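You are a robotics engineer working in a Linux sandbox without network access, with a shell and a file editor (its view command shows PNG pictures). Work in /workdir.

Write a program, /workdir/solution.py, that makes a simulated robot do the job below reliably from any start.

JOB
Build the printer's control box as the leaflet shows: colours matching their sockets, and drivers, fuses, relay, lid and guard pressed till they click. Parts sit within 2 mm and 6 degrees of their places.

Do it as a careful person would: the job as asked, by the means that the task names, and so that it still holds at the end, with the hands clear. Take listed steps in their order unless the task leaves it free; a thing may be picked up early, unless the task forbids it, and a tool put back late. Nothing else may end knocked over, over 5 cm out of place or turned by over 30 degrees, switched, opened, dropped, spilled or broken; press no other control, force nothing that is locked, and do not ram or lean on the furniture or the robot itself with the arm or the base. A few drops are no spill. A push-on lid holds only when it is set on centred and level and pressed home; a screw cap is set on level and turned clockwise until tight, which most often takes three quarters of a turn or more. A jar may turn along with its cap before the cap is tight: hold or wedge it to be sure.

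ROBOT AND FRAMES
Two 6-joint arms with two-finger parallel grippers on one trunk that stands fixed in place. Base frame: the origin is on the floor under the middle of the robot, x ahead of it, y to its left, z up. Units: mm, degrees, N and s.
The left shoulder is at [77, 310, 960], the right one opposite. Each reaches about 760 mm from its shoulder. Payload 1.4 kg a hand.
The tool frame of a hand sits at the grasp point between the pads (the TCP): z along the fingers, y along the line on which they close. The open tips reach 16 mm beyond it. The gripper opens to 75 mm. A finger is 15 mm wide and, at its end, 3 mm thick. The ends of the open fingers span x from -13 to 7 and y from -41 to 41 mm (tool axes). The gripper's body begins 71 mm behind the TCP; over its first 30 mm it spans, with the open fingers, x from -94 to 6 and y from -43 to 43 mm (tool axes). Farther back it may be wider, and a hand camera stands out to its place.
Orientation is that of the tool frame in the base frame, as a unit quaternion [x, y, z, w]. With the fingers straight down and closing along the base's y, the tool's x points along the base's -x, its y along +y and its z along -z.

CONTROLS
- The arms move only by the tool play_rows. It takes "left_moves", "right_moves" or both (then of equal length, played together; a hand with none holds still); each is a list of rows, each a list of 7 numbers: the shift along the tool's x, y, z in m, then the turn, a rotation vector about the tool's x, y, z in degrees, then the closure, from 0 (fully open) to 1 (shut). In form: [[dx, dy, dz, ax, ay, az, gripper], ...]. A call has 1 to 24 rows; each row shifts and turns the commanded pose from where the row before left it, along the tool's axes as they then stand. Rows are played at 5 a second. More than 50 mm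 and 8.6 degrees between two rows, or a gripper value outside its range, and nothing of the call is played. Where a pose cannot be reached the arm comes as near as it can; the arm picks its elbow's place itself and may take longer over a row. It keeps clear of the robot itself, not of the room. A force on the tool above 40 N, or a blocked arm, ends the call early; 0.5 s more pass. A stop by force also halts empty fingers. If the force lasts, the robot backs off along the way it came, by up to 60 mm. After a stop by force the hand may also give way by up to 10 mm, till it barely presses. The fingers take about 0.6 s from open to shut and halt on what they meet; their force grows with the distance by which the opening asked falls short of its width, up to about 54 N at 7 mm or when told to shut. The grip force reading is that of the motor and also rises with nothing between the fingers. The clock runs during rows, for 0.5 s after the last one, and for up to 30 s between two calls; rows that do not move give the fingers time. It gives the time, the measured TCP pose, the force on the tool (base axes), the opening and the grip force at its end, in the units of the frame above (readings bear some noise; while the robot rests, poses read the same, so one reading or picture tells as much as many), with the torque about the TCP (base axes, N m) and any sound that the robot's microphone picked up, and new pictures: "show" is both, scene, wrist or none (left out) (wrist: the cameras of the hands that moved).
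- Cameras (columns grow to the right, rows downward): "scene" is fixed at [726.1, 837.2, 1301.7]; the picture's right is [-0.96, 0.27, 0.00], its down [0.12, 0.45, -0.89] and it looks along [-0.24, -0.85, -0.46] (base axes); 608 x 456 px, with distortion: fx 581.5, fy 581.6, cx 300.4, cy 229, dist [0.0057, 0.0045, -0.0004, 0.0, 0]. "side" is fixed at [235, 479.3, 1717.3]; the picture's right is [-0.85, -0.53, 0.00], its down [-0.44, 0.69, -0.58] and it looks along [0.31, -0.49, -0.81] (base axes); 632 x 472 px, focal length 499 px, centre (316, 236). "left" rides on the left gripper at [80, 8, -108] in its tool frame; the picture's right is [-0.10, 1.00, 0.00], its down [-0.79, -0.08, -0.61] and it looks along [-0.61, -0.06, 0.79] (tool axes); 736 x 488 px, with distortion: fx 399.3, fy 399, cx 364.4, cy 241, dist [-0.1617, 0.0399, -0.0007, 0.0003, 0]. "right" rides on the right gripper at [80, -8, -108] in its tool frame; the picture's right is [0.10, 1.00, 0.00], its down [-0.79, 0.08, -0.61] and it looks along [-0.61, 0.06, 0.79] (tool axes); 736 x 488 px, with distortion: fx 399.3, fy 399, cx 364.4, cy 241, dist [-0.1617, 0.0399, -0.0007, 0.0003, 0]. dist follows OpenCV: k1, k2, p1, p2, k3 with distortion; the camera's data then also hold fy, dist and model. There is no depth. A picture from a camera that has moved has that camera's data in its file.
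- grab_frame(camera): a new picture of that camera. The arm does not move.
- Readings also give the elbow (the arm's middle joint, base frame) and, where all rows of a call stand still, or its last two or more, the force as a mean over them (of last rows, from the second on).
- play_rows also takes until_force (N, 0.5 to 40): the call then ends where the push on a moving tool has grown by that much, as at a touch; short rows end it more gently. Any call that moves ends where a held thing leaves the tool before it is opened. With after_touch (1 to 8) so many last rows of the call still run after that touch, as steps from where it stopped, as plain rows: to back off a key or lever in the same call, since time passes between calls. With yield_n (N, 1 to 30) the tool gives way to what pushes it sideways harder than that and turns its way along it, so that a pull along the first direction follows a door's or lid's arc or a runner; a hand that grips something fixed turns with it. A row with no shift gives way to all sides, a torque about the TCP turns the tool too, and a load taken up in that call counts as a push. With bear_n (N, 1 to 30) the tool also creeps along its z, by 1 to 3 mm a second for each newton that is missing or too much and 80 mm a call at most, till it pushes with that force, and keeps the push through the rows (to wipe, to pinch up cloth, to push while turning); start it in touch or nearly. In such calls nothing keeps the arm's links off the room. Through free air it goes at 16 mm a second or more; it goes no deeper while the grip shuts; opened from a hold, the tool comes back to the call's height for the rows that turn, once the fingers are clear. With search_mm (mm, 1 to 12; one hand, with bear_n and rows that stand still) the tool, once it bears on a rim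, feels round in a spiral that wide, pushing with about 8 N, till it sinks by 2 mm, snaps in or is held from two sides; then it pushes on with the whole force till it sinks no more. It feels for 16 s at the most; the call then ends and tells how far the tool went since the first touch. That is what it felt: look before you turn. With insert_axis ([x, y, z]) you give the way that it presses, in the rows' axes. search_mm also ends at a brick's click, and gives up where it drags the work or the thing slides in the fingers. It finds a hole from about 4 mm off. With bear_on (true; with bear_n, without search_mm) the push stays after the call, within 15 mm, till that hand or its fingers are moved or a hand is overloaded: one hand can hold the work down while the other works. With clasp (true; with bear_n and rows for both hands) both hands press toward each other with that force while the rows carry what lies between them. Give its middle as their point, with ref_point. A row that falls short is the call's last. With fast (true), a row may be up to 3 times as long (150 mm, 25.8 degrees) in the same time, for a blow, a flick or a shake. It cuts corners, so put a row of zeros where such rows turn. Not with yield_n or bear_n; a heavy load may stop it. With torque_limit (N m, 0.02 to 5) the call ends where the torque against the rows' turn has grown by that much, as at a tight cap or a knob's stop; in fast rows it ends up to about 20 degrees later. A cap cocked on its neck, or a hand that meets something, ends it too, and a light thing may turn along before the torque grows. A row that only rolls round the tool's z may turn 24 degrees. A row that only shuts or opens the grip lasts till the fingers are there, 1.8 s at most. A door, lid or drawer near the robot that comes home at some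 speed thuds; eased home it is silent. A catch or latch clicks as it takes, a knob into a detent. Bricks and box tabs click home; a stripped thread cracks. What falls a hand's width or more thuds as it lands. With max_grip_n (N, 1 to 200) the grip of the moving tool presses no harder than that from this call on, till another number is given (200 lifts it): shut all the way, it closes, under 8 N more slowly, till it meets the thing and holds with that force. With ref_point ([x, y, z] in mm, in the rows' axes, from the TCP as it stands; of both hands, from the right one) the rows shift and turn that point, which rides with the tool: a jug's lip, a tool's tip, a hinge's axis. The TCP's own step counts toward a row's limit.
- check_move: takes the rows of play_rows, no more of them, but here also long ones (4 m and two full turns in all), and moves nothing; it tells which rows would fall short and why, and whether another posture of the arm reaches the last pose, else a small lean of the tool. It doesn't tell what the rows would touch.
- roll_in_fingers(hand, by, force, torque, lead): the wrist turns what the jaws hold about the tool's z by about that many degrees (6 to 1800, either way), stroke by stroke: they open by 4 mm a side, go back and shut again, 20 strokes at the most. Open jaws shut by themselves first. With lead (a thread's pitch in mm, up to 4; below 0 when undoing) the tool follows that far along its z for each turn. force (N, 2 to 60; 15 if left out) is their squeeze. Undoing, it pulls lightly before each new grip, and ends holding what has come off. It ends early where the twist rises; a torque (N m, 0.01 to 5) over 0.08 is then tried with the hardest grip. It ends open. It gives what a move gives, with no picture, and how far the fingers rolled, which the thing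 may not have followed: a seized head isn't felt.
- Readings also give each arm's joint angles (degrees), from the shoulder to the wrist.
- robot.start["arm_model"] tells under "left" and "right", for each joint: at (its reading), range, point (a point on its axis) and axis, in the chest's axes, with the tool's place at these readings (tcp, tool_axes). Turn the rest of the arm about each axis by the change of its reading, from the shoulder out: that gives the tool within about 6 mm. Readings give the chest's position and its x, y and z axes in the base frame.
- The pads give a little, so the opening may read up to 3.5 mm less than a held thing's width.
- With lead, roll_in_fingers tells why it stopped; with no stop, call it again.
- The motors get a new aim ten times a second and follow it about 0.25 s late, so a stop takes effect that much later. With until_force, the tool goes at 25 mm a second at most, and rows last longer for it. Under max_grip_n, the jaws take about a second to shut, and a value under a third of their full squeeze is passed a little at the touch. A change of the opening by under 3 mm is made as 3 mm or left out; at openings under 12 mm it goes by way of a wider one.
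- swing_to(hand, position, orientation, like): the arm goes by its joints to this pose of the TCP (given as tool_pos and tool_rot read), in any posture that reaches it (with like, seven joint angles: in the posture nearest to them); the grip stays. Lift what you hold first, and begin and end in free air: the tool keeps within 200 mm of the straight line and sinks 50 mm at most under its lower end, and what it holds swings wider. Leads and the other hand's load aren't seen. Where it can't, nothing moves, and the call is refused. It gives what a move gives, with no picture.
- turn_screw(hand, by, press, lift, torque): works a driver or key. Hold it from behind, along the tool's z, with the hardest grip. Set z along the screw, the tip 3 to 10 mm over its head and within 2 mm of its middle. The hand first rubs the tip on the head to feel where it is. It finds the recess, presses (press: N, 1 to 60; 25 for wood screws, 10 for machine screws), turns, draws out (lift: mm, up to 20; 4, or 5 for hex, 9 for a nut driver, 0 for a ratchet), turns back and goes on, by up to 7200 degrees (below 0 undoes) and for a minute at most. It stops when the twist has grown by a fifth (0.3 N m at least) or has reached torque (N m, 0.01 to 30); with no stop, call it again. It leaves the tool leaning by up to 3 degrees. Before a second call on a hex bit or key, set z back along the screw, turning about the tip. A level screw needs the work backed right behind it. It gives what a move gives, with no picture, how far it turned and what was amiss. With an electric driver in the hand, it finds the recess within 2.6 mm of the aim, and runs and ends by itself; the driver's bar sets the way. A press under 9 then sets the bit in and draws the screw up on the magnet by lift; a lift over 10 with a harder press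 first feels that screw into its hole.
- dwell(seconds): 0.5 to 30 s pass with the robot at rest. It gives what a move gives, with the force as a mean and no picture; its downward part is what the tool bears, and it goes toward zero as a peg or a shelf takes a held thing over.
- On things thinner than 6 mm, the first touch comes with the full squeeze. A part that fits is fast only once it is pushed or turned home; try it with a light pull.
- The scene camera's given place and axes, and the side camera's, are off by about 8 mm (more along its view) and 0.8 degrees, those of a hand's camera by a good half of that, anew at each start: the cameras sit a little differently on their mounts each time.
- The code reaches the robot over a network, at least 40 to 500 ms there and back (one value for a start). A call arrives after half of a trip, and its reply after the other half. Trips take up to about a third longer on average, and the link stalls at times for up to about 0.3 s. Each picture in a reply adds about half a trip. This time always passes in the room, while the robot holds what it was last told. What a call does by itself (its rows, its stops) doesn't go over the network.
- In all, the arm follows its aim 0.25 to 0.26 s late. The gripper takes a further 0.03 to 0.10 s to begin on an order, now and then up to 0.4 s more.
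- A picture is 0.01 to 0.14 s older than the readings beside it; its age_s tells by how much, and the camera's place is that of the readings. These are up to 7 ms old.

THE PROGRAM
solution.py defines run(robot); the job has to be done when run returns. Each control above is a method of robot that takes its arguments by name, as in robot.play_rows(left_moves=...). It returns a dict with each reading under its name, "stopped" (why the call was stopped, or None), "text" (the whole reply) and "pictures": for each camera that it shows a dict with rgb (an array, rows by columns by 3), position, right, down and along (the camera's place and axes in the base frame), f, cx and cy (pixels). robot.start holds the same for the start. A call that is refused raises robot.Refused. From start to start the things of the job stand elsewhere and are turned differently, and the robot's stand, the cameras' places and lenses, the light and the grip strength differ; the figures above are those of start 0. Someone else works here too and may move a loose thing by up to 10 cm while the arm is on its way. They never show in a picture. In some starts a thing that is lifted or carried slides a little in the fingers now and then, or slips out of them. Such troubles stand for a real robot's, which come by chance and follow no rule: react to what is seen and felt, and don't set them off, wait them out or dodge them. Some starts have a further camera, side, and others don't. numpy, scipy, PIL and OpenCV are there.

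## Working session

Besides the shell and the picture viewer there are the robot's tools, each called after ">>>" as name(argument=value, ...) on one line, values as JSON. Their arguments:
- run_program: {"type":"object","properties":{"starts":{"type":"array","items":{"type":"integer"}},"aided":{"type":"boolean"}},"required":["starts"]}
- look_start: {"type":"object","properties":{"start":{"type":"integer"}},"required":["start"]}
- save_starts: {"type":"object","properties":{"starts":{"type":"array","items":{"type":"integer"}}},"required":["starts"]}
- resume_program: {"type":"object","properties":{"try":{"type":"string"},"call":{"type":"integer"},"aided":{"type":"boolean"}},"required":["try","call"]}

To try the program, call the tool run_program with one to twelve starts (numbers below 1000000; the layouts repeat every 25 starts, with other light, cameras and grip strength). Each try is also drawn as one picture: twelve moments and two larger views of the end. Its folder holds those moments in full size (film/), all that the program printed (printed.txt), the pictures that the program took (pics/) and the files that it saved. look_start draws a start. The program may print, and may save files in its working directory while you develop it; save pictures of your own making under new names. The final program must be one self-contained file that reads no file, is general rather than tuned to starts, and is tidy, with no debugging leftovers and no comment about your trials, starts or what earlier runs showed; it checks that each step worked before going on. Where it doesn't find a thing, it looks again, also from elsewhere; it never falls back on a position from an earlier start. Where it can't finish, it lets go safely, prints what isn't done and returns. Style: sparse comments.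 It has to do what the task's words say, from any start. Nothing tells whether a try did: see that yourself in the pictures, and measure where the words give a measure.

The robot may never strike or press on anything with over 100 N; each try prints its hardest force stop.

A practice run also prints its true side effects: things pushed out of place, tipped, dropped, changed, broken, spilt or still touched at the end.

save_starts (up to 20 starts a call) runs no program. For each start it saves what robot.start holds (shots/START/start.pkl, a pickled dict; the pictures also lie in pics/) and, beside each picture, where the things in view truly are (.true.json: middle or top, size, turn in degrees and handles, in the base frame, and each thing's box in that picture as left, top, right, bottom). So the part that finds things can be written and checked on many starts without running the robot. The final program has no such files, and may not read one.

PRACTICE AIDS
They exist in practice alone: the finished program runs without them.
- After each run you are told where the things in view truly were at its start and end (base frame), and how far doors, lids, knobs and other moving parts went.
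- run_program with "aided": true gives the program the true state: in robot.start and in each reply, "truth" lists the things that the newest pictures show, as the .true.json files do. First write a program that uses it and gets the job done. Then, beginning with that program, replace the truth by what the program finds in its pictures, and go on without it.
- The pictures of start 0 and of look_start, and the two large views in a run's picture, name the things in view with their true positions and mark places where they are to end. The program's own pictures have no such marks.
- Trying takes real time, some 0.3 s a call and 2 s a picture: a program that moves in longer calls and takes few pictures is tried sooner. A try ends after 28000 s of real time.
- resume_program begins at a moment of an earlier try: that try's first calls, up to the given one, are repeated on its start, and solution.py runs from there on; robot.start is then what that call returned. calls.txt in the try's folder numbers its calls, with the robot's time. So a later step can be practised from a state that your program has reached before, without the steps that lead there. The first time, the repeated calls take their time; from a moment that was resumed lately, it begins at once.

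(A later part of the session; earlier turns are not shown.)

```bash
cd /workdir && sed -n 30,173p src/a_geom.py; cat src/b_vision.py
```

```text
def pose(p=(0, 0, 0), R=np.eye(3)):
    T = np.zeros(np.broadcast_shapes(np.shape(p)[:-1], np.shape(R)[:-2]) + (4, 4))
    T[..., :3, :3], T[..., :3, 3], T[..., 3, 3] = R, p, 1
    return T


def flat(x, y, z, yaw=0):
    return pose((x, y, z), spin(2, yaw))


def raised(T, height):
    return pose((0, 0, height)) @ T


def inv(T):
    R = np.swapaxes(T[..., :3, :3], -1, -2)
    return pose(-(R @ T[..., :3, 3:])[..., 0], R)


def xf(T, P):
    return np.asarray(P, float) @ np.swapaxes(T[..., :3, :3], -1, -2) + (
        T[..., None, :3, 3] if np.ndim(P) > 1 else T[..., :3, 3])


def rot(v):
    return Rotation.from_rotvec(v).as_matrix()


def rotvec(R):
    return Rotation.from_matrix(R).as_rotvec()


def twist(v):
    return pose(v[:3], rot(v[3:]))


def untwist(T):
    return np.concatenate([T[..., :3, 3], rotvec(T[..., :3, :3])], -1)


def adjoint(T):
    R = T[:3, :3]
    return np.block([[R, np.cross(T[:3, 3], R.T).T], [0 * R, R]])


def unit(v):
    return v / (np.linalg.norm(v, axis=-1, keepdims=True) + 1e-12)


def wrap(a, period=360):
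    return (a + period / 2) % period - period / 2


def angle(T):
    return np.degrees(np.arccos(np.clip((np.trace(T[:3, :3]) - 1) / 2, -1, 1)))


def spread(mm, degrees):
    return np.diag(np.r_[np.ones(3) * mm, np.ones(3) * np.radians(degrees)] ** 2)


def between(A, B, share):
    share = np.asarray(share, float)[..., None]
    turn = rotvec(A[:3, :3].T @ B[:3, :3])
    return pose(A[:3, 3] + share * (B[:3, 3] - A[:3, 3]), A[:3, :3] @ rot(share * turn))


DOWN = np.diag([-1., 1, -1])
UP = np.array([0., 0, 1])


def aim(yaw, tilt):
    """Tool axes with the fingers down, leaning forward (away from the camera) by tilt."""
    return spin(2, yaw) @ spin(1, -np.asarray(tilt, float)) @ DOWN


class Kinematics:
    """Closed-form model: a vertical joint, three pitch joints, then yaw and roll."""

    def __init__(self, start, hand):
        model, used = start['arm_model'][hand], [0, 1, 3, 4, 5, 6]
        chest = pose(start['chest position'], np.array(start['chest axes'], float).T)
        P = xf(chest, np.array(model['point'])[used])
        A = unit(np.array(model['axis'])[used] @ chest[:3, :3].T)
        T = chest @ pose(model['tcp'], Rotation.from_matrix(np.array(model['tool_axes']).T).as_matrix())
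        self.q0, self.limits = np.array(model['at'], float)[used], np.array(model['range'], float)[used]
        self.base = P[0]
        centre = P[5] + A[5] * ((P[4] - P[5]) @ A[5])
        self.wrist = xf(inv(T), centre)
        azimuth, pitch = self.split(T)[:2]
        plane = (np.vstack([P, centre]) - self.base) @ spin(2, azimuth)
        c = plane[:, 0] + 1j * plane[:, 2]
        self.shoulder, self.links = c[1], (abs(c[2] - c[1]), abs(c[3] - c[2]))
        self.stub = (c[6] - c[3]) * np.exp(1j * np.radians(pitch))
        M = spin(2, azimuth) @ spin(1, pitch)
        self.signs = np.sign([A[0, 2], *(A[1:4] @ M[:, 1]), A[4] @ M[:, 0], -A[5] @ T[:3, 2]])
        self.zero = self.q0 - self.signs * self.angles(T)

    def split(self, T):
        w = xf(T, self.wrist) - self.base
        azimuth = np.degrees(np.arctan2(w[..., 1], w[..., 0]))
        R = spin(2, -azimuth) @ T[..., :3, :3] @ DOWN
        pitch, yaw, roll = np.degrees([np.arctan2(R[..., 0, 2], R[..., 2, 2]),
                                       np.arcsin(np.clip(-R[..., 1, 2], -1, 1)),
                                       np.arctan2(R[..., 1, 0], R[..., 1, 1])])
        return azimuth, pitch, yaw, roll, np.hypot(w[..., 0], w[..., 1]) + 1j * w[..., 2]

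    def angles(self, T, straightest=1):
        azimuth, pitch, yaw, roll, w = self.split(T)
        c = w - self.stub * np.exp(-1j * np.radians(pitch)) - self.shoulder
        a, b = self.links
        d = np.clip(np.abs(c), abs(a - b) + 1, abs(a + b * np.exp(1j * np.radians(straightest))))
        upper = -np.degrees(np.angle(c) + np.arccos((a * a + d * d - b * b) / (2 * a * d)))
        fore = -np.degrees(np.angle(c) - np.arccos((b * b + d * d - a * a) / (2 * b * d)))
        return np.stack([azimuth, upper, fore - upper, pitch - fore, yaw, roll], -1)

    def joints(self, T, straightest=1):
        """Joint angles for tool poses; a pose that needs a straighter elbow is drawn toward the shoulder."""
        return self.zero + self.signs * self.angles(T, straightest)

    def chain(self, q):
        a = (q - self.zero) * self.signs
        pitch = np.cumsum(a[..., 1:4], -1)
        return a, pitch[..., 2], np.exp(-1j * np.radians(pitch)) * [*self.links, self.stub]

    def tool(self, q):
        a, pitch, links = self.chain(q)
        w = self.shoulder + links.sum(-1)
        Z = spin(2, a[..., 0])
        R = Z @ spin(1, pitch) @ spin(0, a[..., 4]) @ spin(2, a[..., 5]) @ DOWN
        return pose(self.base + Z[..., 0] * w.real[..., None] + UP * w.imag[..., None] - R @ self.wrist, R)

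    def jacobian(self, q):
        """Twist of the tool, in its own axes, for a degree of each joint."""
        return untwist(inv(self.tool(q)) @ self.tool(q + .01 * np.eye(6))).T * 100

    def slack(self, q):
        """About how many degrees are left to a joint's end, to a stretched elbow or to the trunk."""
        low, high = self.limits.T + [[0, 0, 24, 0, 20, 0], [0, 0, -16, 0, 0, 0]]
        ends = np.minimum(q - low, high - q)
        ahead = xf(self.tool(q), [(0, 0, 0), (80, 0, -108)])[..., 0] - self.base[0] - [185, 98]
        return np.minimum(ends.min(-1), ahead.min(-1) / 2)
# ---------------------------------------------------------------- edge models and pictures

GREEN, RED, YELLOW, BLUE = (20, 85, 35), (190, 40, 40), (215, 185, 50), (30, 75, 185)
ORANGE, RUST, GOLD, STEEL = (225, 100, 30), (120, 45, 10), (200, 170, 100), (170, 165, 160)
WHITE, SHADE, BLACK, DARK, SLATE = (185, 180, 170), (70, 68, 62), (25, 25, 25), (5, 5, 5), (100, 100, 150)
GREY = (115, 115, 110)


class View:
    """A picture with its distortion and some of its blur taken out; an edge of the height faint counts half."""
    maps = {}

    def __init__(self, picture):
        h, w = picture['rgb'].shape[:2]
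        dist = np.array(picture.get('dist', np.zeros(5)), float)
        pad = np.array((64, 32) if dist[0] < -.05 else (0, 0))
        self.f = f = float(picture['f'])
        self.c = pad + [picture['cx'], picture['cy']]
        self.size = (int(w + 2 * pad[0]), int(h + 2 * pad[1]))
        key = (f, *self.c, *self.size, *dist)
        if key not in self.maps:
            K = np.array([[f, 0, picture['cx'] - .5], [0, picture.get('fy', f), picture['cy'] - .5], [0, 0, 1]])
            N = np.array([[f, 0, self.c[0]], [0, f, self.c[1]], [0, 0, 1]])
            x, y = cv2.initUndistortRectifyMap(K, dist, None, N, self.size, cv2.CV_32FC1)
            self.maps[key] = x, y, (x > 2) & (x < w - 3) & (y > 2) & (y < h - 3)
        x, y, self.valid = self.maps[key]
        self.image = cv2.remap(picture['rgb'].astype(np.float32), x, y, cv2.INTER_CUBIC,
                               borderMode=cv2.BORDER_REPLICATE)
        self.soft = cv2.GaussianBlur(self.image, (0, 0), .6)
        grey = np.float32(picture['rgb'].mean(2))
        fine, coarse = (np.percentile(np.hypot(*np.gradient(cv2.GaussianBlur(grey, (0, 0), s))), 99) for s in (.6, 2))
        detail = self.soft - cv2.GaussianBlur(self.soft, (0, 0), 1.5)
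        self.soft += np.clip(5.2 - 2.5 * fine / coarse, 0, 1.5) * detail
        self.faint = np.clip(.42 * coarse, 5, 8)
        axes = np.c_[picture['right'], picture['down'], picture['along']]
        self.given = pose(picture['position'], Rotation.from_matrix(axes).as_matrix())
        self.slopes = {}

    def even(self):
        """The picture with light and shade divided out, in which faint tints stand out."""
        view, image = copy.copy(self), cv2.GaussianBlur(self.image, (0, 0), 1.2)
        view.image = view.soft = 500 * chroma(image) / (image.mean(2, keepdims=True) + 10)
        view.slopes, view.faint = {}, 8
        return view

    def pixel(self, P):
        return P[..., :2] / np.maximum(P[..., 2:], 1) * self.f + self.c

    def ray(self, uv):
        uv = (np.asarray(uv, float) - self.c) / self.f
        return unit(np.concatenate([uv, np.ones(uv.shape[:-1] + (1,))], -1))

    def colours(self, uv):
        grid = np.float32(uv if uv.ndim == 3 else uv[:, None])
        found = cv2.remap(self.soft, grid[..., 0], grid[..., 1], cv2.INTER_CUBIC, borderMode=cv2.BORDER_REPLICATE)
        return found.reshape(uv.shape[:-1] + (3,))

    def shows(self, P):
        i = np.rint(np.clip(self.pixel(P), -1, self.size)).astype(int)
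        inside = (P[..., 2] > 20) & (i >= 0).all(-1) & (i < self.size).all(-1)
        return inside & self.valid[i[..., 1] % self.size[1], i[..., 0] % self.size[0]]

    def slope(self, blur):
        if blur not in self.slopes:
            image = cv2.GaussianBlur(self.image, (0, 0), .9 * blur)
            gain = self.valid[..., None] * np.float32(blur / 2)
            self.slopes[blur] = [cv2.Sobel(image, -1, *order, ksize=1) * gain for order in ((1, 0), (0, 1))]
        return self.slopes[blur]


def rect(x, y, a, b, r=0):
    corners = np.array([[1, 1], [-1, 1], [-1, -1], [1, -1]]) * [a / 2 - r, b / 2 - r] + [x, y]
    if not r:
        return corners
    t = np.radians(np.add.outer(90 * np.arange(4), [0, 45, 90])).ravel()
    return np.repeat(corners, 3, 0) + r * np.c_[np.cos(t), np.sin(t)]


def disc(x, y, r, n=12):
    t = np.arange(n) * 2 * np.pi / n
    return np.c_[np.cos(t), np.sin(t)] * r * 2 / (1 + np.cos(np.pi / n)) + [x, y]


def prism(outline, z0, z1, colour, weight=1):
    return np.vstack([np.c_[outline, np.full(len(outline), z)] for z in (z0, z1)]), colour, weight


def peg(x, y, r, z0, z1, colour):
    shank = prism(disc(x, y, r, 8), z0, z1 - r, colour)[0]
    return np.vstack([shank, np.c_[disc(x, y, r / 3, 8), np.full(8, z1)]]), colour, 1


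def mark(outline, z, colour, layer=1, weight=1):
    return prism(outline, z - .01, z + .004 * layer, colour, weight)


class Model:
    """Convex solids (corners, colour, weight of the edges) with points along their edges."""

    def __init__(self, solids, step=1.5, outline_only=False):
        self.solids, self.planes, self.mates, points = solids, [], [], []
        for k, (corners, _, weight) in enumerate(solids):
            hull = ConvexHull(corners)
            self.planes.append(hull.equations[np.unique(hull.equations.round(6), axis=0, return_index=True)[1]])
            thin = np.ptp(corners, axis=0).min() < .1
            for i, near in enumerate(hull.neighbors if weight else ()):
                for side, j in enumerate(near):
                    m, n = hull.equations[[i, j], :3]
                    if j < i or m @ n > .9999 or thin and max(m[2], n[2]) < .9:
                        continue
                    a, b = corners[np.delete(hull.simplices[i], side)]
                    length = np.linalg.norm(b - a)
                    count = max(1, round(length / step))
                    rounded = outline_only or m @ n > .5
                    points += [np.r_[a + (b - a) * (t + .5) / count, (b - a) / length, m, n, k, rounded,
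                                     weight * min(1, length / count / step)] for t in range(count) if length > .5]
        points = np.reshape(points, (-1, 15))
        self.P, self.tangent, self.face_a, self.face_b = np.split(points[:, :12], 4, 1)
        self.owner, self.rounded, self.weight = points[:, 12].astype(int), points[:, 13] > 0, points[:, 14]
        self.colours = np.array([s[1] for s in solids] + [GREY], float)
        self.middles = np.array([s[0].mean(0) for s in solids])
        self.radii = np.array([np.linalg.norm(s[0] - s[0].mean(0), axis=1).max() for s in solids])
        corners = np.vstack([s[0] for s in solids])
        self.corners = corners[ConvexHull(corners).vertices]
        self.feet = self.corners[self.corners[:, 2] < corners[:, 2].min() + .5]
        self.centre, self.half = (corners.min(0) + corners.max(0)) / 2, np.ptp(corners, axis=0) / 2

    def cast(self, T, rays):
        """First hits of the camera's rays with the model at T: range, solid and face normal."""
        eye, rays = inv(T)[:3, 3], rays @ T[:3, :3]
        far, who, normal = np.full(len(rays), 1e9), np.full(len(rays), -1), np.zeros(rays.shape)
        m = self.middles - eye
        near = (rays @ m.T) ** 2 > (m * m).sum(1) - self.radii ** 2
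        for k in np.flatnonzero(near.any(0)):
            i, planes = np.flatnonzero(near[:, k]), self.planes[k]
            rate = rays[i] @ planes[:, :3].T + 1e-12
            t = -(planes[:, :3] @ eye + planes[:, 3]) / rate
            entry = np.where(rate < 0, t, -1e9)
            first = entry.max(1)
            hit = (first < np.where(rate > 0, t, 1e9).min(1)) & (first < far[i]) & (first > 0)
            far[i[hit]], who[i[hit]], normal[i[hit]] = first[hit], k, planes[entry.argmax(1)[hit], :3]
        return far, who, normal

    def hits(self, T, rays, others):
        """As cast, with the colours; other things, and mates that move along with it, count as solid -2."""
        far, who, normal = self.cast(T, rays)
        colour = self.colours[who]
        for model, place in [*others, *((model, T @ place) for model, place in self.mates)]:
            far2, who2, _ = model.cast(place, rays)
            front = far2 < far
            far[front], who[front], colour[front] = far2[front], -2, model.colours[who2[front]]
        return far, who, normal, colour

    def edges(self, view, T, others=()):
        """The edge points that show with the model at T in the camera's frame."""
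        sight = self.P - inv(T)[:3, 3]
        a, b = (sight * self.face_a).sum(1) < 0, (sight * self.face_b).sum(1) < 0
        C = xf(T, self.P)
        i = np.flatnonzero(np.where(self.rounded, a != b, a | b) & (self.weight > 0) & view.shows(C))
        C, along = C[i], self.tangent[i] @ T[:3, :3].T
        side = np.cross(unit(C), along)
        length = np.linalg.norm(side, axis=1)
        side = unit(side) * .2
        hit = self.hits(T, unit(np.vstack([C + side, C - side])), others)
        far, who, normal, colour = (np.stack(np.split(x, 2)) for x in hit)
        far -= np.linalg.norm(C, axis=1)
        mine = who == self.owner[i]
        alike = (colour[0] == colour[1]).all(1)
        same = alike & (who >= 0).all(0)
        ok = (mine & (np.abs(far) < 2.5)).any(0) & ~(~mine & (far < -1)).any(0) & (length > .3)
        ok &= ~(same & ((normal[0] * normal[1]).sum(1) > .9) & (np.abs(far[0] - far[1]) < 2.5))
        found = dict(P=self.P[i], n=unit(side[:, :2]), step=colour[0] - colour[1], known=(who != -1).all(0),
                     w=self.weight[i] * length * np.where(same, .5, 1 - .7 * (alike & (who == -2).any(0))))
        return {k: v[ok] for k, v in found.items()}

    def surface(self, view, T, others=(), n=26):
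        """A grid over the model's patch of the picture: seen colours, the model's colours and solids."""
        uv = view.pixel(xf(T, self.corners))
        low, high = np.maximum(uv.min(0) - 3, 0), np.minimum(uv.max(0) + 3, view.size)
        uv = np.stack(np.meshgrid(*np.linspace(low, high, n).T), -1).reshape(-1, 2)
        rays = view.ray(uv)
        _, who, _, colour = self.hits(T, rays, others)
        return view.colours(uv), colour, np.where(view.shows(rays * 100), who, -2)


def chroma(colour):
    return colour - colour.mean(-1, keepdims=True)


def vividness(colour):
    return np.linalg.norm(chroma(colour), axis=-1) / (colour.max(-1) + 15)


def likeness(seen, colour):
    """From 0 to 1, how far seen colours have the hue of a strong colour, in shade or in glare."""
    same_hue = np.clip((unit(chroma(seen)) @ unit(chroma(np.array(colour, float))) - .85) / .08, 0, 1)
    return same_hue * np.clip((vividness(seen) - (.27 if colour == YELLOW else .15)) / .15, 0, 1)


def agreement(view, model, T, others, hues=(BLUE, RED, YELLOW, GREEN, ORANGE)):
    """From 0 to 1, how well the model's strong colours cover those in the picture; glare tells nothing."""
    seen, colour, who = model.surface(view, T, others, 40)
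    telling, shares = (who > -2) & (seen.mean(-1) < 210), []
    for hue in set(hues) & {solid[1] for solid in model.solids}:
        a, b = likeness(seen, hue)[telling], (colour == hue).all(1)[telling]
        shares.append((np.minimum(a, b).sum() + 3) / (np.maximum(a, b).sum() + 3))
    return np.mean(shares) if shares else 1.


def response(slope, edges):
    """How well colour slopes (points, samples, 3) suit the colour steps of the edge points."""
    step = edges['step']
    light, hue = step.mean(1), chroma(step)
    size = np.sqrt((slope * slope).sum(2))
    coloured = np.minimum(size, np.maximum(np.einsum('nsc,nc->ns', slope, unit(hue)), 0) * 2.5)
    shaded = np.maximum(slope.sum(2) * np.sign(light)[:, None], 0) * .57
    return np.where((np.linalg.norm(hue, axis=1) > 35)[:, None], coloured,
                    np.where(((np.abs(light) > 45) & edges['known'])[:, None], shaded, size))


def find_edges(view, edges, uv, reach):
    """Where each edge truly lies, within reach pixels across it, and how clear it is."""
    s = np.arange(-reach - 1.5, reach + 1.6, .5)
    profile = view.colours(uv[:, None] + edges['n'][:, None] * s[:, None])
    r = response(profile[:, 2:] - profile[:, :-2], edges)
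    s, m = s[2:-2], r[:, 1:-1]
    merit = ((m >= r[:, :-2]) & (m > r[:, 2:])) * m / (m + 15) * np.exp(-(s / reach) ** 2)
    k, j = np.arange(len(uv)), merit.argmax(1)
    a, b, c = r[k, j], r[k, j + 1], r[k, j + 2]
    shift = s[j] + np.clip(.25 * (a - c) / np.minimum(a - 2 * b + c, -1e-6), -.25, .25)
    light = profile.mean(2)
    before, after = light[k, j], light[k, j + 4]
    shift += .25 * (after - before) / (after + before + 10)  # blur in linear light widens what is bright
    return uv + edges['n'] * shift[:, None], (merit[k, j] > 0) * b * b / (b * b + view.faint ** 2)


class Fit:
    """A model's pose in the camera's frame, refined from a guess; prior is the information about centre."""

    def __init__(self, view, model, guess, centre, prior, others=(), reaches=(4, 2.5, 1.5)):
        self.T, self.H, self.score, self.seen, self.surprise = guess, np.zeros((6, 6)), 0., 0., 0.
        for k, reach in enumerate(reaches):
            if k in (0, len(reaches) - 1) or reach > 3:
                e = model.edges(view, self.T, others)
            if len(e['P']) < 15:
                return
            goal, clear = find_edges(view, e, view.pixel(xf(self.T, e['P'])), reach)
            for width in (.6, .4, .3, .3):
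                C = xf(self.T, e['P'])
                miss = ((goal - view.pixel(C)) * e['n']).sum(1)
                w = e['w'] * clear / (1 + (miss / (reach * width)) ** 2) ** 2
                g = (np.c_[e['n'], -(e['n'] * C[:, :2]).sum(1) / C[:, 2]] * (view.f / C[:, 2:])) @ self.T[:3, :3]
                J = np.c_[g, np.cross(e['P'], g)]
                H = 2 * (J * w[:, None]).T @ J
                pull = 2 * J.T @ (w * miss) - prior @ untwist(inv(centre) @ self.T)
                self.T = self.T @ twist(np.linalg.solve(H + prior, pull))
        good = clear * np.exp(-.5 * (miss / .6) ** 2)
        self.H, self.seen, self.score = H, e['w'].sum(), good @ e['w'] / e['w'].sum()
        offset = untwist(inv(centre) @ self.T)
        self.surprise = offset @ prior @ offset


def sweep(view, model, T, span, others=(), blur=1):
    """The best sideways shift of the model within span pixels: score and pose."""
    e = model.edges(view, T, others)
    if len(e['P']) < 15:
        return 0., T
    pick = np.linspace(0, len(e['P']) - 1, min(160, len(e['P']))).astype(int)
    e = {k: v[pick] for k, v in e.items()}
    steps = np.arange(-(span // blur), span // blur + 1) * blur
    shifts = np.stack(np.meshgrid(steps, steps), -1).reshape(-1, 2).astype(int)
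    uv = np.rint(view.pixel(xf(T, e['P']))).astype(int)
    x, y = (np.clip(uv[:, k, None] + shifts[:, k], 0, view.size[k] - 1) for k in (0, 1))
    gx, gy = (g.reshape(-1, 3).take(y * view.size[0] + x, 0) for g in view.slope(blur))
    nx, ny = np.float32(e['n']).T[:, :, None, None]
    across = gy * nx - gx * ny
    r = np.maximum(response(gx * nx + gy * ny, e) - np.sqrt((across * across).sum(2)), 0)
    scores = e['w'] @ (r / (r + 6)) / e['w'].sum()
    middle = xf(T, e['P'].mean(0))
    moved = view.ray(view.pixel(middle) + shifts[scores.argmax()])
    return scores.max(), pose(R=rot(np.cross(unit(middle), moved))) @ T


def match(view, model, T, S, others):
    """The best fit of a model about T, searched as widely as the covariance S asks."""
    prior = np.linalg.inv(S)
    e = model.edges(view, T, others)
    if len(e['P']) < 15:
        return None
    P = e['P'][::max(1, len(e['P']) // 60)]
    flow = (view.pixel(xf(T @ np.array([twist(v) for v in 1e-4 * np.eye(6)]), P)) - view.pixel(xf(T, P))) * 1e4
    mean = flow.mean(1)
    shift = np.sqrt(np.linalg.eigvalsh(mean.T @ S @ mean)[-1])
    flow = (flow - mean[:, None]).reshape(6, -1)
    root = np.linalg.cholesky(S)
    power, modes = np.linalg.eigh(root.T @ (flow @ flow.T / len(P)) @ root)
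    warp, modes = np.sqrt(np.maximum(power, 1e-9)), root @ modes
    fit = Fit(view, model, T, T, prior, others)
    if max(shift, warp[-1]) < 1.5 and fit.score > .5:
        return fit
    span = int(min(3 * shift, 90)) + 5
    for blur in range(1 + span // 25, 6):
        counts = (1.2 * warp / blur + .3).astype(int)
        if np.prod(2 * counts + 1) <= 36 or blur == 5:
            break
    grid = np.array(list(itertools.product(*(np.arange(-n, n + 1) * 2 * blur / w for n, w in zip(counts, warp)))))
    grid = grid[np.argsort((grid ** 2).sum(1))[:36]]
    tries = sorted((sweep(view, model, T @ twist(modes @ g), span, others, blur) for g in grid), key=lambda t: -t[0])
    reaches = (4 * blur, 2.5 * blur, 4, 2.5, 1.5)[2 * (blur == 1):]
    fits = [fit] + [Fit(view, model, guess, T, prior, others, reaches) for _, guess in tries[:3]]
    return max(fits, key=lambda f: f.score * min(1, f.seen / max(g.seen for g in fits) / .8)
               - .002 * f.surprise if f.seen else -9)
```

>>> run_program(starts=[248,249,250,251,252,253,254,255,256,257,258,259])

```text
start 248: the program ran to its end; ended at 997 s after 377 calls; force stops 0; side effects: none; picture: runs/066_start248/film.png
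truly, at the start (base frame, mm): controller case middle [546.0, -96.0, 761.0], turned -15.0 degrees; main board middle [450.0, 106.0, 765.0], turned -91.0 degrees; case fan middle [414.0, -445.0, 759.0], turned -132.0 degrees; stepper driver middle [418.0, 247.0, 765.0], turned -91.0 degrees; stepper driver middle [418.0, 205.0, 765.0], turned -91.0 degrees; stepper driver middle [483.0, 245.0, 765.0], turned -91.0 degrees; stepper driver middle [483.0, 203.0, 765.0], turned -91.0 degrees; blade fuse middle [420.0, 294.0, 764.0], turned -91.0 degrees; blade fuse middle [485.0, 293.0, 764.0], turned -91.0 degrees; relay middle [585.0, -549.0, 758.0], turned 55.0 degrees; case lid middle [473.0, -287.0, 781.0], turned -90.0 degrees; fan guard middle [514.0, -425.0, 758.0], turned -85.0 degrees; board tray middle [447.0, 184.0, 755.0], turned -91.0 degrees; lid tray middle [468.0, -365.0, 754.0], turned -90.0 degrees; brass insert middle [630.0, 240.0, 772.0], slid to 0.0 (shut 0.0, open 3.0)
truly, at the end (base frame, mm): controller case middle [397.0, -56.0, 761.0], turned -89.0 degrees; main board middle [397.0, -56.0, 772.0], turned -89.0 degrees; case fan middle [397.0, -56.0, 811.0], turned -89.0 degrees; stepper driver middle [419.0, -92.0, 776.0], turned -89.0 degrees; stepper driver middle [419.0, -68.0, 777.0], turned -89.0 degrees; stepper driver middle [418.0, -44.0, 776.0], turned -89.0 degrees; stepper driver middle [417.0, -20.0, 776.0], turned -89.0 degrees; blade fuse middle [376.0, -18.0, 774.0], turned -89.0 degrees; blade fuse middle [377.0, -36.0, 774.0], turned -89.0 degrees; relay middle [378.0, -88.0, 776.0], turned 91.0 degrees; case lid middle [397.0, -56.0, 795.0], turned -89.0 degrees; fan guard middle [397.0, -56.0, 821.0], turned 1.0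 degrees; lid tray middle [468.0, -365.0, 754.0], turned -90.0 degrees; board tray middle [447.0, 184.0, 755.0], turned -91.0 degrees; red lead middle [483.0, -620.0, 752.0]; battery cell middle [610.0, 390.0, 759.0], turned 0.0 degrees
truly, parts that move: brass insert slides from 0 (shut) to 3 (open) mm: 0 at the start, 0 to 0 on the way, 0 at the end
Again with the guard: the guard lies elsewhere.
The control box is built.

start 249: the program ran to its end; ended at 971 s after 396 calls; force stops 0; side effects: none; picture: runs/066_start249/film.png
truly, at the start (base frame, mm): controller case middle [449.0, 8.0, 761.0], turned -37.0 degrees; main board middle [476.0, 251.0, 765.0], turned -95.0 degrees; case fan middle [517.0, -362.0, 759.0], turned 69.0 degrees; stepper driver middle [452.0, 393.0, 765.0], turned -95.0 degrees; stepper driver middle [449.0, 351.0, 765.0], turned -95.0 degrees; stepper driver middle [517.0, 388.0, 765.0], turned -95.0 degrees; stepper driver middle [514.0, 346.0, 765.0], turned -95.0 degrees; blade fuse middle [456.0, 441.0, 764.0], turned -95.0 degrees; blade fuse middle [521.0, 435.0, 764.0], turned -95.0 degrees; relay middle [445.0, -347.0, 762.0], turned -130.0 degrees; case lid middle [478.0, -181.0, 781.0], turned -94.0 degrees; fan guard middle [440.0, -284.0, 758.0], turned 9.0 degrees; red lead middle [483.0, -470.0, 752.0]; green lead middle [483.0, -538.0, 752.0]; lid tray middle [468.0, -259.0, 754.0], turned -94.0 degrees; blue lead middle [483.0, -606.0, 752.0]
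truly, at the end (base frame, mm): controller case middle [413.0, 32.0, 761.0], turned -89.0 degrees; main board middle [413.0, 32.0, 772.0], turned -89.0 degrees; case fan middle [413.0, 31.0, 811.0], turned 1.0 degrees; stepper driver middle [433.0, 68.0, 776.0], turned -88.0 degrees; stepper driver middle [434.0, 44.0, 776.0], turned -89.0 degrees; stepper driver middle [435.0, -4.0, 776.0], turned -88.0 degrees; stepper driver middle [434.0, 20.0, 776.0], turned -89.0 degrees; blade fuse middle [392.0, 69.0, 774.0], turned -88.0 degrees; blade fuse middle [393.0, 51.0, 774.0], turned -89.0 degrees; relay middle [394.0, -1.0, 776.0], turned -89.0 degrees; case lid middle [413.0, 32.0, 795.0], turned -89.0 degrees; fan guard middle [413.0, 32.0, 821.0], turned 1.0 degrees; red lead middle [483.0, -470.0, 752.0]; board tray middle [477.0, 329.0, 755.0], turned -95.0 degrees; lid tray middle [468.0, -259.0, 754.0], turned -94.0 degrees; green lead middle [483.0, -538.0, 752.0]
truly, parts that move: brass insert slides from 0 (shut) to 3 (open) mm: 0 at the start, 0 to 0 on the way, 0 at the end
Again with the board: the right arm was stopped: stopped in row 7 (right hand): the held thing left the tool; the commanded pose is now the measured one.
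The control box is built.

start 250: the program ran to its end; ended at 1114 s after 417 calls; force stops 1, the hardest at 40 N; side effects: none; picture: runs/066_start250/film.png
truly, at the start (base frame, mm): controller case middle [602.0, -51.0, 761.0], turned -179.0 degrees; main board middle [539.0, 133.0, 765.0], turned -90.0 degrees; case fan middle [564.0, -421.0, 759.0], turned -38.0 degrees; stepper driver middle [505.0, 273.0, 765.0], turned -90.0 degrees; stepper driver middle [505.0, 231.0, 765.0], turned -90.0 degrees; stepper driver middle [570.0, 273.0, 765.0], turned -90.0 degrees; stepper driver middle [570.0, 231.0, 765.0], turned -90.0 degrees; blade fuse middle [506.0, 321.0, 764.0], turned -90.0 degrees; blade fuse middle [571.0, 321.0, 764.0], turned -90.0 degrees; relay middle [524.0, -511.0, 758.0], turned -102.0 degrees; case lid middle [529.0, -210.0, 781.0], turned -91.0 degrees; fan guard middle [560.0, -313.0, 758.0], turned -135.0 degrees; lid tray middle [523.0, -288.0, 754.0], turned -91.0 degrees; board tray middle [535.0, 211.0, 755.0], turned -90.0 degrees
truly, at the end (base frame, mm): controller case middle [471.0, -32.0, 761.0], turned -91.0 degrees; main board middle [471.0, -31.0, 772.0], turned -91.0 degrees; case fan middle [470.0, -32.0, 811.0], turned -91.0 degrees; stepper driver middle [491.0, -43.0, 776.0], turned -90.0 degrees; stepper driver middle [492.0, 5.0, 776.0], turned -90.0 degrees; stepper driver middle [491.0, -67.0, 776.0], turned -90.0 degrees; stepper driver middle [492.0, -19.0, 776.0], turned -90.0 degrees; blade fuse middle [451.0, 7.0, 774.0], turned -91.0 degrees; blade fuse middle [451.0, -11.0, 774.0], turned -91.0 degrees; relay middle [450.0, -63.0, 776.0], turned 89.0 degrees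; case lid middle [471.0, -32.0, 795.0], turned -91.0 degrees; fan guard middle [471.0, -32.0, 821.0], turned 179.0 degrees; lid tray middle [523.0, -288.0, 754.0], turned -91.0 degrees; board tray middle [535.0, 211.0, 755.0], turned -90.0 degrees; red lead middle [533.0, -570.0, 752.0]; green lead middle [533.0, -638.0, 752.0]
truly, parts that move: brass insert slides from 0 (shut) to 3 (open) mm: 0 at the start, 0 to 0 on the way, 0 at the end
The control box is built.

start 251: the program ran to its end; ended at 1007 s after 416 calls; force stops 0; side effects: none; picture: runs/066_start251/film.png
truly, at the start (base frame, mm): controller case middle [472.0, 55.0, 761.0], turned 102.0 degrees; main board middle [465.0, 253.0, 765.0], turned -93.0 degrees; case fan middle [420.0, -242.0, 759.0], turned -91.0 degrees; stepper driver middle [437.0, 394.0, 765.0], turned -93.0 degrees; stepper driver middle [435.0, 352.0, 765.0], turned -93.0 degrees; stepper driver middle [501.0, 391.0, 765.0], turned -93.0 degrees; stepper driver middle [500.0, 349.0, 765.0], turned -93.0 degrees; blade fuse middle [439.0, 442.0, 764.0], turned -93.0 degrees; blade fuse middle [504.0, 439.0, 764.0], turned -93.0 degrees; relay middle [458.0, -344.0, 762.0], turned 104.0 degrees; case lid middle [453.0, -110.0, 781.0], turned 126.0 degrees; fan guard middle [467.0, -410.0, 754.0], turned -113.0 degrees; lid tray middle [461.0, -205.0, 754.0], turned -91.0 degrees; board tray middle [464.0, 331.0, 755.0], turned -93.0 degrees; brass insert middle [630.0, 390.0, 772.0], slid to 0.0 (shut 0.0, open 3.0); sensor block middle [630.0, 390.0, 761.0], turned -82.0 degrees
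truly, at the end (base frame, mm): controller case middle [428.0, 54.0, 761.0], turned -60.0 degrees; main board middle [428.0, 54.0, 772.0], turned -60.0 degrees; case fan middle [428.0, 55.0, 811.0], turned -60.0 degrees; stepper driver middle [440.0, 75.0, 776.0], turned -60.0 degrees; stepper driver middle [452.0, 55.0, 776.0], turned -60.0 degrees; stepper driver middle [429.0, 96.0, 776.0], turned -60.0 degrees; stepper driver middle [465.0, 34.0, 776.0], turned -60.0 degrees; blade fuse middle [392.0, 77.0, 774.0], turned -60.0 degrees; blade fuse middle [401.0, 62.0, 774.0], turned -60.0 degrees; relay middle [427.0, 17.0, 776.0], turned 120.0 degrees; case lid middle [428.0, 54.0, 795.0], turned 120.0 degrees; fan guard middle [428.0, 54.0, 821.0], turned -60.0 degrees; board tray middle [464.0, 331.0, 755.0], turned -93.0 degrees; red lead middle [483.0, -470.0, 752.0]; green lead middle [483.0, -538.0, 752.0]; lid tray middle [461.0, -204.0, 754.0], turned -91.0 degrees
truly, parts that move: brass insert slides from 0 (shut) to 3 (open) mm: 0 at the start, 0 to 0 on the way, 0 at the end
The control box is built.

start 252: the program ran to its end; ended at 988 s after 421 calls; force stops 0; side effects: none; picture: runs/066_start252/film.png
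truly, at the start (base frame, mm): controller case middle [567.0, 1.0, 761.0], turned -83.0 degrees; main board middle [518.0, 208.0, 765.0], turned -88.0 degrees; case fan middle [478.0, -303.0, 759.0], turned -90.0 degrees; stepper driver middle [478.0, 347.0, 765.0], turned -88.0 degrees; stepper driver middle [480.0, 305.0, 765.0], turned -88.0 degrees; stepper driver middle [543.0, 349.0, 765.0], turned -88.0 degrees; stepper driver middle [545.0, 307.0, 765.0], turned -88.0 degrees; blade fuse middle [476.0, 394.0, 764.0], turned -88.0 degrees; blade fuse middle [541.0, 397.0, 764.0], turned -88.0 degrees; relay middle [542.0, -440.0, 758.0], turned 168.0 degrees; case lid middle [556.0, -204.0, 781.0], turned -95.0 degrees; fan guard middle [489.0, -368.0, 758.0], turned 8.0 degrees; board tray middle [510.0, 286.0, 755.0], turned -88.0 degrees; lid tray middle [518.0, -265.0, 754.0], turned -90.0 degrees
truly, at the end (base frame, mm): controller case middle [454.0, 26.0, 761.0], turned -88.0 degrees; main board middle [454.0, 26.0, 772.0], turned -88.0 degrees; case fan middle [453.0, 26.0, 811.0], turned -88.0 degrees; stepper driver middle [473.0, 63.0, 776.0], turned -89.0 degrees; stepper driver middle [475.0, 39.0, 776.0], turned -88.0 degrees; stepper driver middle [476.0, -9.0, 776.0], turned -88.0 degrees; stepper driver middle [475.0, 15.0, 776.0], turned -88.0 degrees; blade fuse middle [433.0, 63.0, 774.0], turned -88.0 degrees; blade fuse middle [433.0, 45.0, 774.0], turned -88.0 degrees; relay middle [435.0, -7.0, 776.0], turned 92.0 degrees; case lid middle [454.0, 26.0, 795.0], turned -88.0 degrees; fan guard middle [454.0, 26.0, 821.0], turned 2.0 degrees; lid tray middle [518.0, -265.0, 754.0], turned -90.0 degrees; board tray middle [510.0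, 286.0, 755.0], turned -88.0 degrees; red lead middle [533.0, -520.0, 752.0]; green lead middle [533.0, -588.0, 752.0]
truly, parts that move: brass insert slides from 0 (shut) to 3 (open) mm: 0 at the start, 0 to 0 on the way, 0 at the end
The control box is built.

start 253: the program ran to its end; ended at 1029 s after 382 calls; force stops 0; side effects: none; picture: runs/066_start253/film.png
truly, at the start (base frame, mm): controller case middle [398.0, 9.0, 761.0], turned 15.0 degrees; main board middle [431.0, 188.0, 765.0], turned -92.0 degrees; case fan middle [376.0, -298.0, 759.0], turned -92.0 degrees; stepper driver middle [402.0, 329.0, 765.0], turned -92.0 degrees; stepper driver middle [400.0, 287.0, 765.0], turned -92.0 degrees; stepper driver middle [467.0, 327.0, 765.0], turned -92.0 degrees; stepper driver middle [465.0, 285.0, 765.0], turned -92.0 degrees; blade fuse middle [404.0, 377.0, 764.0], turned -92.0 degrees; blade fuse middle [469.0, 374.0, 764.0], turned -92.0 degrees; relay middle [481.0, -391.0, 762.0], turned 153.0 degrees; case lid middle [426.0, -184.0, 781.0], turned -92.0 degrees; fan guard middle [478.0, -287.0, 758.0], turned 19.0 degrees; board tray middle [429.0, 266.0, 755.0], turned -92.0 degrees; brass insert middle [580.0, 340.0, 772.0], slid to 0.0 (shut 0.0, open 3.0); sensor block middle [580.0, 340.0, 761.0], turned -82.0 degrees; lid tray middle [418.0, -262.0, 754.0], turned -92.0 degrees
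truly, at the end (base frame, mm): controller case middle [371.0, 30.0, 761.0], turned -97.0 degrees; main board middle [371.0, 29.0, 772.0], turned -96.0 degrees; case fan middle [371.0, 29.0, 811.0], turned -6.0 degrees; stepper driver middle [396.0, 63.0, 776.0], turned -97.0 degrees; stepper driver middle [388.0, -9.0, 776.0], turned -96.0 degrees; stepper driver middle [393.0, 39.0, 776.0], turned -96.0 degrees; stepper driver middle [390.0, 15.0, 776.0], turned -96.0 degrees; blade fuse middle [356.0, 69.0, 774.0], turned -97.0 degrees; blade fuse middle [353.0, 52.0, 774.0], turned -97.0 degrees; relay middle [348.0, 0.0, 776.0], turned -97.0 degrees; case lid middle [371.0, 30.0, 795.0], turned -97.0 degrees; fan guard middle [371.0, 30.0, 821.0], turned 83.0 degrees; lid tray middle [418.0, -262.0, 754.0], turned -92.0 degrees; red lead middle [433.0, -520.0, 752.0]; board tray middle [429.0, 266.0, 755.0], turned -92.0 degrees; green lead middle [433.0, -588.0, 752.0]
truly, parts that move: brass insert slides from 0 (shut) to 3 (open) mm: 0 at the start, 0 to 0 on the way, 0 at the end
Again with the driver 2: the driver 2 is not where it was.
The control box is built.

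start 254: the program ran to its end; ended at 1190 s after 498 calls; force stops 1, the hardest at 40 N; side effects: none; picture: runs/066_start254/film.png
truly, at the start (base frame, mm): controller case middle [611.0, -3.0, 761.0], turned 172.0 degrees; main board middle [533.0, 196.0, 765.0], turned -86.0 degrees; case fan middle [466.0, -396.0, 759.0], turned -164.0 degrees; stepper driver middle [489.0, 333.0, 765.0], turned -86.0 degrees; stepper driver middle [492.0, 291.0, 765.0], turned -86.0 degrees; stepper driver middle [554.0, 338.0, 765.0], turned -86.0 degrees; stepper driver middle [557.0, 296.0, 765.0], turned -86.0 degrees; blade fuse middle [486.0, 381.0, 764.0], turned -86.0 degrees; blade fuse middle [551.0, 385.0, 764.0], turned -86.0 degrees; relay middle [631.0, -351.0, 758.0], turned -66.0 degrees; case lid middle [510.0, -206.0, 781.0], turned -89.0 degrees; fan guard middle [548.0, -321.0, 758.0], turned -89.0 degrees; lid tray middle [507.0, -284.0, 754.0], turned -89.0 degrees; board tray middle [523.0, 273.0, 755.0], turned -86.0 degrees
truly, at the end (base frame, mm): controller case middle [453.0, 21.0, 761.0], turned -90.0 degrees; main board middle [453.0, 21.0, 772.0], turned -90.0 degrees; case fan middle [453.0, 21.0, 811.0], turned -179.0 degrees; stepper driver middle [474.0, 57.0, 776.0], turned -90.0 degrees; stepper driver middle [474.0, 33.0, 776.0], turned -90.0 degrees; stepper driver middle [474.0, 9.0, 776.0], turned -90.0 degrees; stepper driver middle [474.0, -15.0, 776.0], turned -90.0 degrees; blade fuse middle [433.0, 59.0, 774.0], turned -90.0 degrees; blade fuse middle [433.0, 41.0, 774.0], turned -90.0 degrees; relay middle [433.0, -11.0, 776.0], turned -90.0 degrees; case lid middle [453.0, 21.0, 795.0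], turned -89.0 degrees; fan guard middle [453.0, 21.0, 821.0], turned -89.0 degrees; lid tray middle [507.0, -284.0, 754.0], turned -89.0 degrees; board tray middle [523.0, 273.0, 755.0], turned -86.0 degrees; red lead middle [533.0, -520.0, 752.0]; green lead middle [533.0, -588.0, 752.0]
truly, parts that move: brass insert slides from 0 (shut) to 3 (open) mm: 0 at the start, 0 to 0 on the way, 0 at the end
Again with the driver 4: the board is not where it was.
The control box is built.

start 255: the program ran to its end; ended at 978 s after 406 calls; force stops 0; side effects: none; picture: runs/066_start255/film.png
truly, at the start (base frame, mm): controller case middle [404.0, 60.0, 761.0], turned 55.0 degrees; main board middle [422.0, 254.0, 765.0], turned -85.0 degrees; case fan middle [386.0, -328.0, 759.0], turned -93.0 degrees; stepper driver middle [375.0, 390.0, 765.0], turned -85.0 degrees; stepper driver middle [379.0, 349.0, 765.0], turned -85.0 degrees; stepper driver middle [439.0, 396.0, 765.0], turned -85.0 degrees; stepper driver middle [443.0, 354.0, 765.0], turned -85.0 degrees; blade fuse middle [370.0, 438.0, 764.0], turned -85.0 degrees; blade fuse middle [435.0, 444.0, 764.0], turned -85.0 degrees; relay middle [457.0, -401.0, 758.0], turned -171.0 degrees; case lid middle [377.0, -192.0, 781.0], turned -60.0 degrees; fan guard middle [450.0, -329.0, 758.0], turned -68.0 degrees; board tray middle [410.0, 331.0, 755.0], turned -85.0 degrees; lid tray middle [405.0, -209.0, 754.0], turned -89.0 degrees; brass insert middle [580.0, 390.0, 772.0], slid to 0.0 (shut 0.0, open 3.0); sensor block middle [580.0, 390.0, 761.0], turned -82.0 degrees
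truly, at the end (base frame, mm): controller case middle [356.0, 41.0, 761.0], turned -98.0 degrees; main board middle [356.0, 41.0, 772.0], turned -98.0 degrees; case fan middle [356.0, 40.0, 811.0], turned 172.0 degrees; stepper driver middle [375.0, 26.0, 776.0], turned -98.0 degrees; stepper driver middle [372.0, 2.0, 776.0], turned -98.0 degrees; stepper driver middle [382.0, 73.0, 776.0], turned -98.0 degrees; stepper driver middle [378.0, 49.0, 776.0], turned -98.0 degrees; blade fuse middle [342.0, 81.0, 774.0], turned -98.0 degrees; blade fuse middle [339.0, 63.0, 774.0], turned -98.0 degrees; relay middle [331.0, 12.0, 776.0], turned 81.0 degrees; case lid middle [356.0, 41.0, 795.0], turned -98.0 degrees; fan guard middle [356.0, 41.0, 821.0], turned -99.0 degrees; board tray middle [410.0, 331.0, 755.0], turned -85.0 degrees; red lead middle [433.0, -470.0, 752.0]; green lead middle [433.0, -538.0, 752.0]; lid tray middle [405.0, -209.0, 754.0], turned -89.0 degrees
truly, parts that move: brass insert slides from 0 (shut) to 3 (open) mm: 0 at the start, 0 to 0 on the way, 0 at the end; test fan turns from 0 (shut) to 360 (open) degrees: 0 at the start, 0 to 0 on the way, 0 at the end
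The control box is built.

start 256: the program ran to its end; ended at 1124 s after 421 calls; force stops 0; side effects: none; picture: runs/066_start256/film.png
truly, at the start (base frame, mm): controller case middle [411.0, -39.0, 761.0], turned -89.0 degrees; main board middle [387.0, 133.0, 765.0], turned -88.0 degrees; case fan middle [334.0, -430.0, 759.0], turned 150.0 degrees; stepper driver middle [347.0, 271.0, 765.0], turned -88.0 degrees; stepper driver middle [348.0, 229.0, 765.0], turned -88.0 degrees; stepper driver middle [412.0, 274.0, 765.0], turned -88.0 degrees; stepper driver middle [413.0, 232.0, 765.0], turned -88.0 degrees; blade fuse middle [345.0, 319.0, 764.0], turned -88.0 degrees; blade fuse middle [410.0, 321.0, 764.0], turned -88.0 degrees; relay middle [483.0, -507.0, 758.0], turned 98.0 degrees; case lid middle [384.0, -217.0, 781.0], turned 33.0 degrees; fan guard middle [361.0, -335.0, 758.0], turned -51.0 degrees; board tray middle [379.0, 210.0, 755.0], turned -88.0 degrees; lid tray middle [370.0, -301.0, 754.0], turned -86.0 degrees; brass insert middle [530.0, 290.0, 772.0], slid to 0.0 (shut 0.0, open 3.0); sensor block middle [530.0, 290.0, 761.0], turned -82.0 degrees
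truly, at the end (base frame, mm): controller case middle [314.0, -32.0, 761.0], turned -88.0 degrees; main board middle [314.0, -32.0, 772.0], turned -88.0 degrees; case fan middle [314.0, -32.0, 811.0], turned -178.0 degrees; stepper driver middle [336.0, -67.0, 776.0], turned -88.0 degrees; stepper driver middle [335.0, -43.0, 776.0], turned -88.0 degrees; stepper driver middle [334.0, -19.0, 776.0], turned -88.0 degrees; stepper driver middle [333.0, 5.0, 776.0], turned -88.0 degrees; blade fuse middle [292.0, 6.0, 774.0], turned -88.0 degrees; blade fuse middle [293.0, -12.0, 774.0], turned -88.0 degrees; relay middle [295.0, -64.0, 776.0], turned -88.0 degrees; case lid middle [314.0, -32.0, 795.0], turned 92.0 degrees; fan guard middle [314.0, -32.0, 821.0], turned 92.0 degrees; lid tray middle [370.0, -300.0, 754.0], turned -86.0 degrees; red lead middle [383.0, -570.0, 752.0]; board tray middle [379.0, 210.0, 755.0], turned -88.0 degrees; red plug middle [474.0, -553.0, 755.0], turned 1.0 degrees
truly, parts that move: brass insert slides from 0 (shut) to 3 (open) mm: 0 at the start, 0 to 0 on the way, 0 at the end; test fan turns from 0 (shut) to 360 (open) degrees: 0 at the start, 0 to 0 on the way, 0 at the end; cell charger test button slides from 0 (shut) to 3 (open) mm: -0 at the start, -0 to -0 on the way, -0 at the end
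Again with the board: the case is not where it was.
The control box is built.

start 257: the program ran to its end; ended at 968 s after 402 calls; force stops 0; side effects: none; picture: runs/066_start257/film.png
truly, at the start (base frame, mm): controller case middle [540.0, -40.0, 761.0], turned -167.0 degrees; main board middle [520.0, 143.0, 765.0], turned -97.0 degrees; case fan middle [481.0, -388.0, 759.0], turned 156.0 degrees; stepper driver middle [501.0, 286.0, 765.0], turned -97.0 degrees; stepper driver middle [497.0, 244.0, 765.0], turned -97.0 degrees; stepper driver middle [566.0, 279.0, 765.0], turned -97.0 degrees; stepper driver middle [561.0, 237.0, 765.0], turned -97.0 degrees; blade fuse middle [507.0, 333.0, 764.0], turned -97.0 degrees; blade fuse middle [572.0, 326.0, 764.0], turned -97.0 degrees; relay middle [470.0, -458.0, 762.0], turned 143.0 degrees; case lid middle [527.0, -242.0, 781.0], turned -93.0 degrees; fan guard middle [560.0, -405.0, 758.0], turned 143.0 degrees; lid tray middle [519.0, -320.0, 754.0], turned -93.0 degrees; board tray middle [524.0, 221.0, 755.0], turned -97.0 degrees
truly, at the end (base frame, mm): controller case middle [468.0, -13.0, 761.0], turned -97.0 degrees; main board middle [468.0, -13.0, 772.0], turned -97.0 degrees; case fan middle [468.0, -13.0, 811.0], turned 83.0 degrees; stepper driver middle [490.0, -4.0, 776.0], turned -97.0 degrees; stepper driver middle [493.0, 20.0, 776.0], turned -97.0 degrees; stepper driver middle [485.0, -52.0, 776.0], turned -97.0 degrees; stepper driver middle [487.0, -28.0, 776.0], turned -97.0 degrees; blade fuse middle [453.0, 27.0, 774.0], turned -97.0 degrees; blade fuse middle [451.0, 9.0, 774.0], turned -97.0 degrees; relay middle [444.0, -43.0, 776.0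], turned -97.0 degrees; case lid middle [468.0, -13.0, 795.0], turned -97.0 degrees; fan guard middle [468.0, -13.0, 821.0], turned 173.0 degrees; lid tray middle [519.0, -320.0, 754.0], turned -93.0 degrees; board tray middle [524.0, 221.0, 755.0], turned -96.0 degrees; red lead middle [533.0, -570.0, 752.0]; green lead middle [533.0, -638.0, 752.0]
truly, parts that move: brass insert slides from 0 (shut) to 3 (open) mm: 0 at the start, 0 to 0 on the way, 0 at the end; test fan turns from 0 (shut) to 360 (open) degrees: 0 at the start, 0 to 0 on the way, 0 at the end
The control box is built.

start 258: the program ran to its end; ended at 1053 s after 436 calls; force stops 0; side effects: none; picture: runs/066_start258/film.png
truly, at the start (base frame, mm): controller case middle [598.0, -17.0, 761.0], turned -77.0 degrees; main board middle [522.0, 191.0, 765.0], turned -94.0 degrees; case fan middle [484.0, -334.0, 759.0], turned -87.0 degrees; stepper driver middle [497.0, 333.0, 765.0], turned -94.0 degrees; stepper driver middle [494.0, 291.0, 765.0], turned -94.0 degrees; stepper driver middle [562.0, 328.0, 765.0], turned -94.0 degrees; stepper driver middle [559.0, 287.0, 765.0], turned -94.0 degrees; blade fuse middle [500.0, 380.0, 764.0], turned -94.0 degrees; blade fuse middle [565.0, 376.0, 764.0], turned -94.0 degrees; relay middle [600.0, -385.0, 762.0], turned 130.0 degrees; case lid middle [543.0, -237.0, 781.0], turned 13.0 degrees; fan guard middle [494.0, -418.0, 758.0], turned -56.0 degrees; lid tray middle [521.0, -294.0, 754.0], turned -87.0 degrees; board tray middle [523.0, 269.0, 755.0], turned -94.0 degrees
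truly, at the end (base frame, mm): controller case middle [464.0, 17.0, 761.0], turned -90.0 degrees; main board middle [463.0, 17.0, 772.0], turned -90.0 degrees; case fan middle [464.0, 17.0, 811.0], turned -90.0 degrees; stepper driver middle [484.0, 53.0, 776.0], turned -90.0 degrees; stepper driver middle [484.0, 29.0, 776.0], turned -90.0 degrees; stepper driver middle [485.0, 5.0, 776.0], turned -90.0 degrees; stepper driver middle [485.0, -19.0, 776.0], turned -90.0 degrees; blade fuse middle [444.0, 55.0, 774.0], turned -90.0 degrees; blade fuse middle [444.0, 37.0, 774.0], turned -90.0 degrees; relay middle [443.0, -15.0, 776.0], turned 90.0 degrees; case lid middle [464.0, 17.0, 795.0], turned 90.0 degrees; fan guard middle [464.0, 17.0, 821.0], turned -90.0 degrees; lid tray middle [521.0, -294.0, 754.0], turned -87.0 degrees; board tray middle [523.0, 269.0, 755.0], turned -94.0 degrees; red lead middle [533.0, -520.0, 752.0]; green lead middle [533.0, -588.0, 752.0]
truly, parts that move: brass insert slides from 0 (shut) to 3 (open) mm: 0 at the start, 0 to 0 on the way, 0 at the end
The control box is built.

start 259: the program ran to its end; ended at 981 s after 412 calls; force stops 0; side effects: none; picture: runs/066_start259/film.png
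truly, at the start (base frame, mm): controller case middle [513.0, 6.0, 761.0], turned -15.0 degrees; main board middle [486.0, 196.0, 765.0], turned -89.0 degrees; case fan middle [518.0, -448.0, 755.0], turned 1.0 degrees; stepper driver middle [449.0, 335.0, 765.0], turned -89.0 degrees; stepper driver middle [449.0, 293.0, 765.0], turned -89.0 degrees; stepper driver middle [514.0, 336.0, 765.0], turned -89.0 degrees; stepper driver middle [514.0, 294.0, 765.0], turned -89.0 degrees; blade fuse middle [448.0, 383.0, 764.0], turned -89.0 degrees; blade fuse middle [513.0, 384.0, 764.0], turned -89.0 degrees; relay middle [484.0, -386.0, 762.0], turned 73.0 degrees; case lid middle [470.0, -163.0, 781.0], turned -92.0 degrees; fan guard middle [413.0, -375.0, 758.0], turned -27.0 degrees; red lead middle [483.0, -520.0, 752.0]; green lead middle [483.0, -588.0, 752.0]; lid tray middle [463.0, -241.0, 754.0], turned -92.0 degrees; red plug middle [574.0, -503.0, 755.0], turned 1.0 degrees
truly, at the end (base frame, mm): controller case middle [412.0, 24.0, 761.0], turned -89.0 degrees; main board middle [412.0, 24.0, 772.0], turned -89.0 degrees; case fan middle [412.0, 23.0, 811.0], turned 91.0 degrees; stepper driver middle [432.0, 60.0, 776.0], turned -90.0 degrees; stepper driver middle [432.0, 36.0, 776.0], turned -89.0 degrees; stepper driver middle [433.0, 12.0, 777.0], turned -90.0 degrees; stepper driver middle [433.0, -12.0, 776.0], turned -89.0 degrees; blade fuse middle [391.0, 61.0, 774.0], turned -89.0 degrees; blade fuse middle [392.0, 43.0, 774.0], turned -89.0 degrees; relay middle [392.0, -9.0, 776.0], turned -89.0 degrees; case lid middle [412.0, 24.0, 795.0], turned -89.0 degrees; fan guard middle [412.0, 24.0, 821.0], turned 0.0 degrees; red lead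 middle [483.0, -520.0, 752.0]; lid tray middle [463.0, -241.0, 754.0], turned -92.0 degrees; board tray middle [479.0, 274.0, 755.0], turned -89.0 degrees; green lead middle [483.0, -588.0, 752.0]
truly, parts that move: brass insert slides from 0 (shut) to 3 (open) mm: 0 at the start, 0 to 0 on the way, 0 at the end
The control box is built.
```

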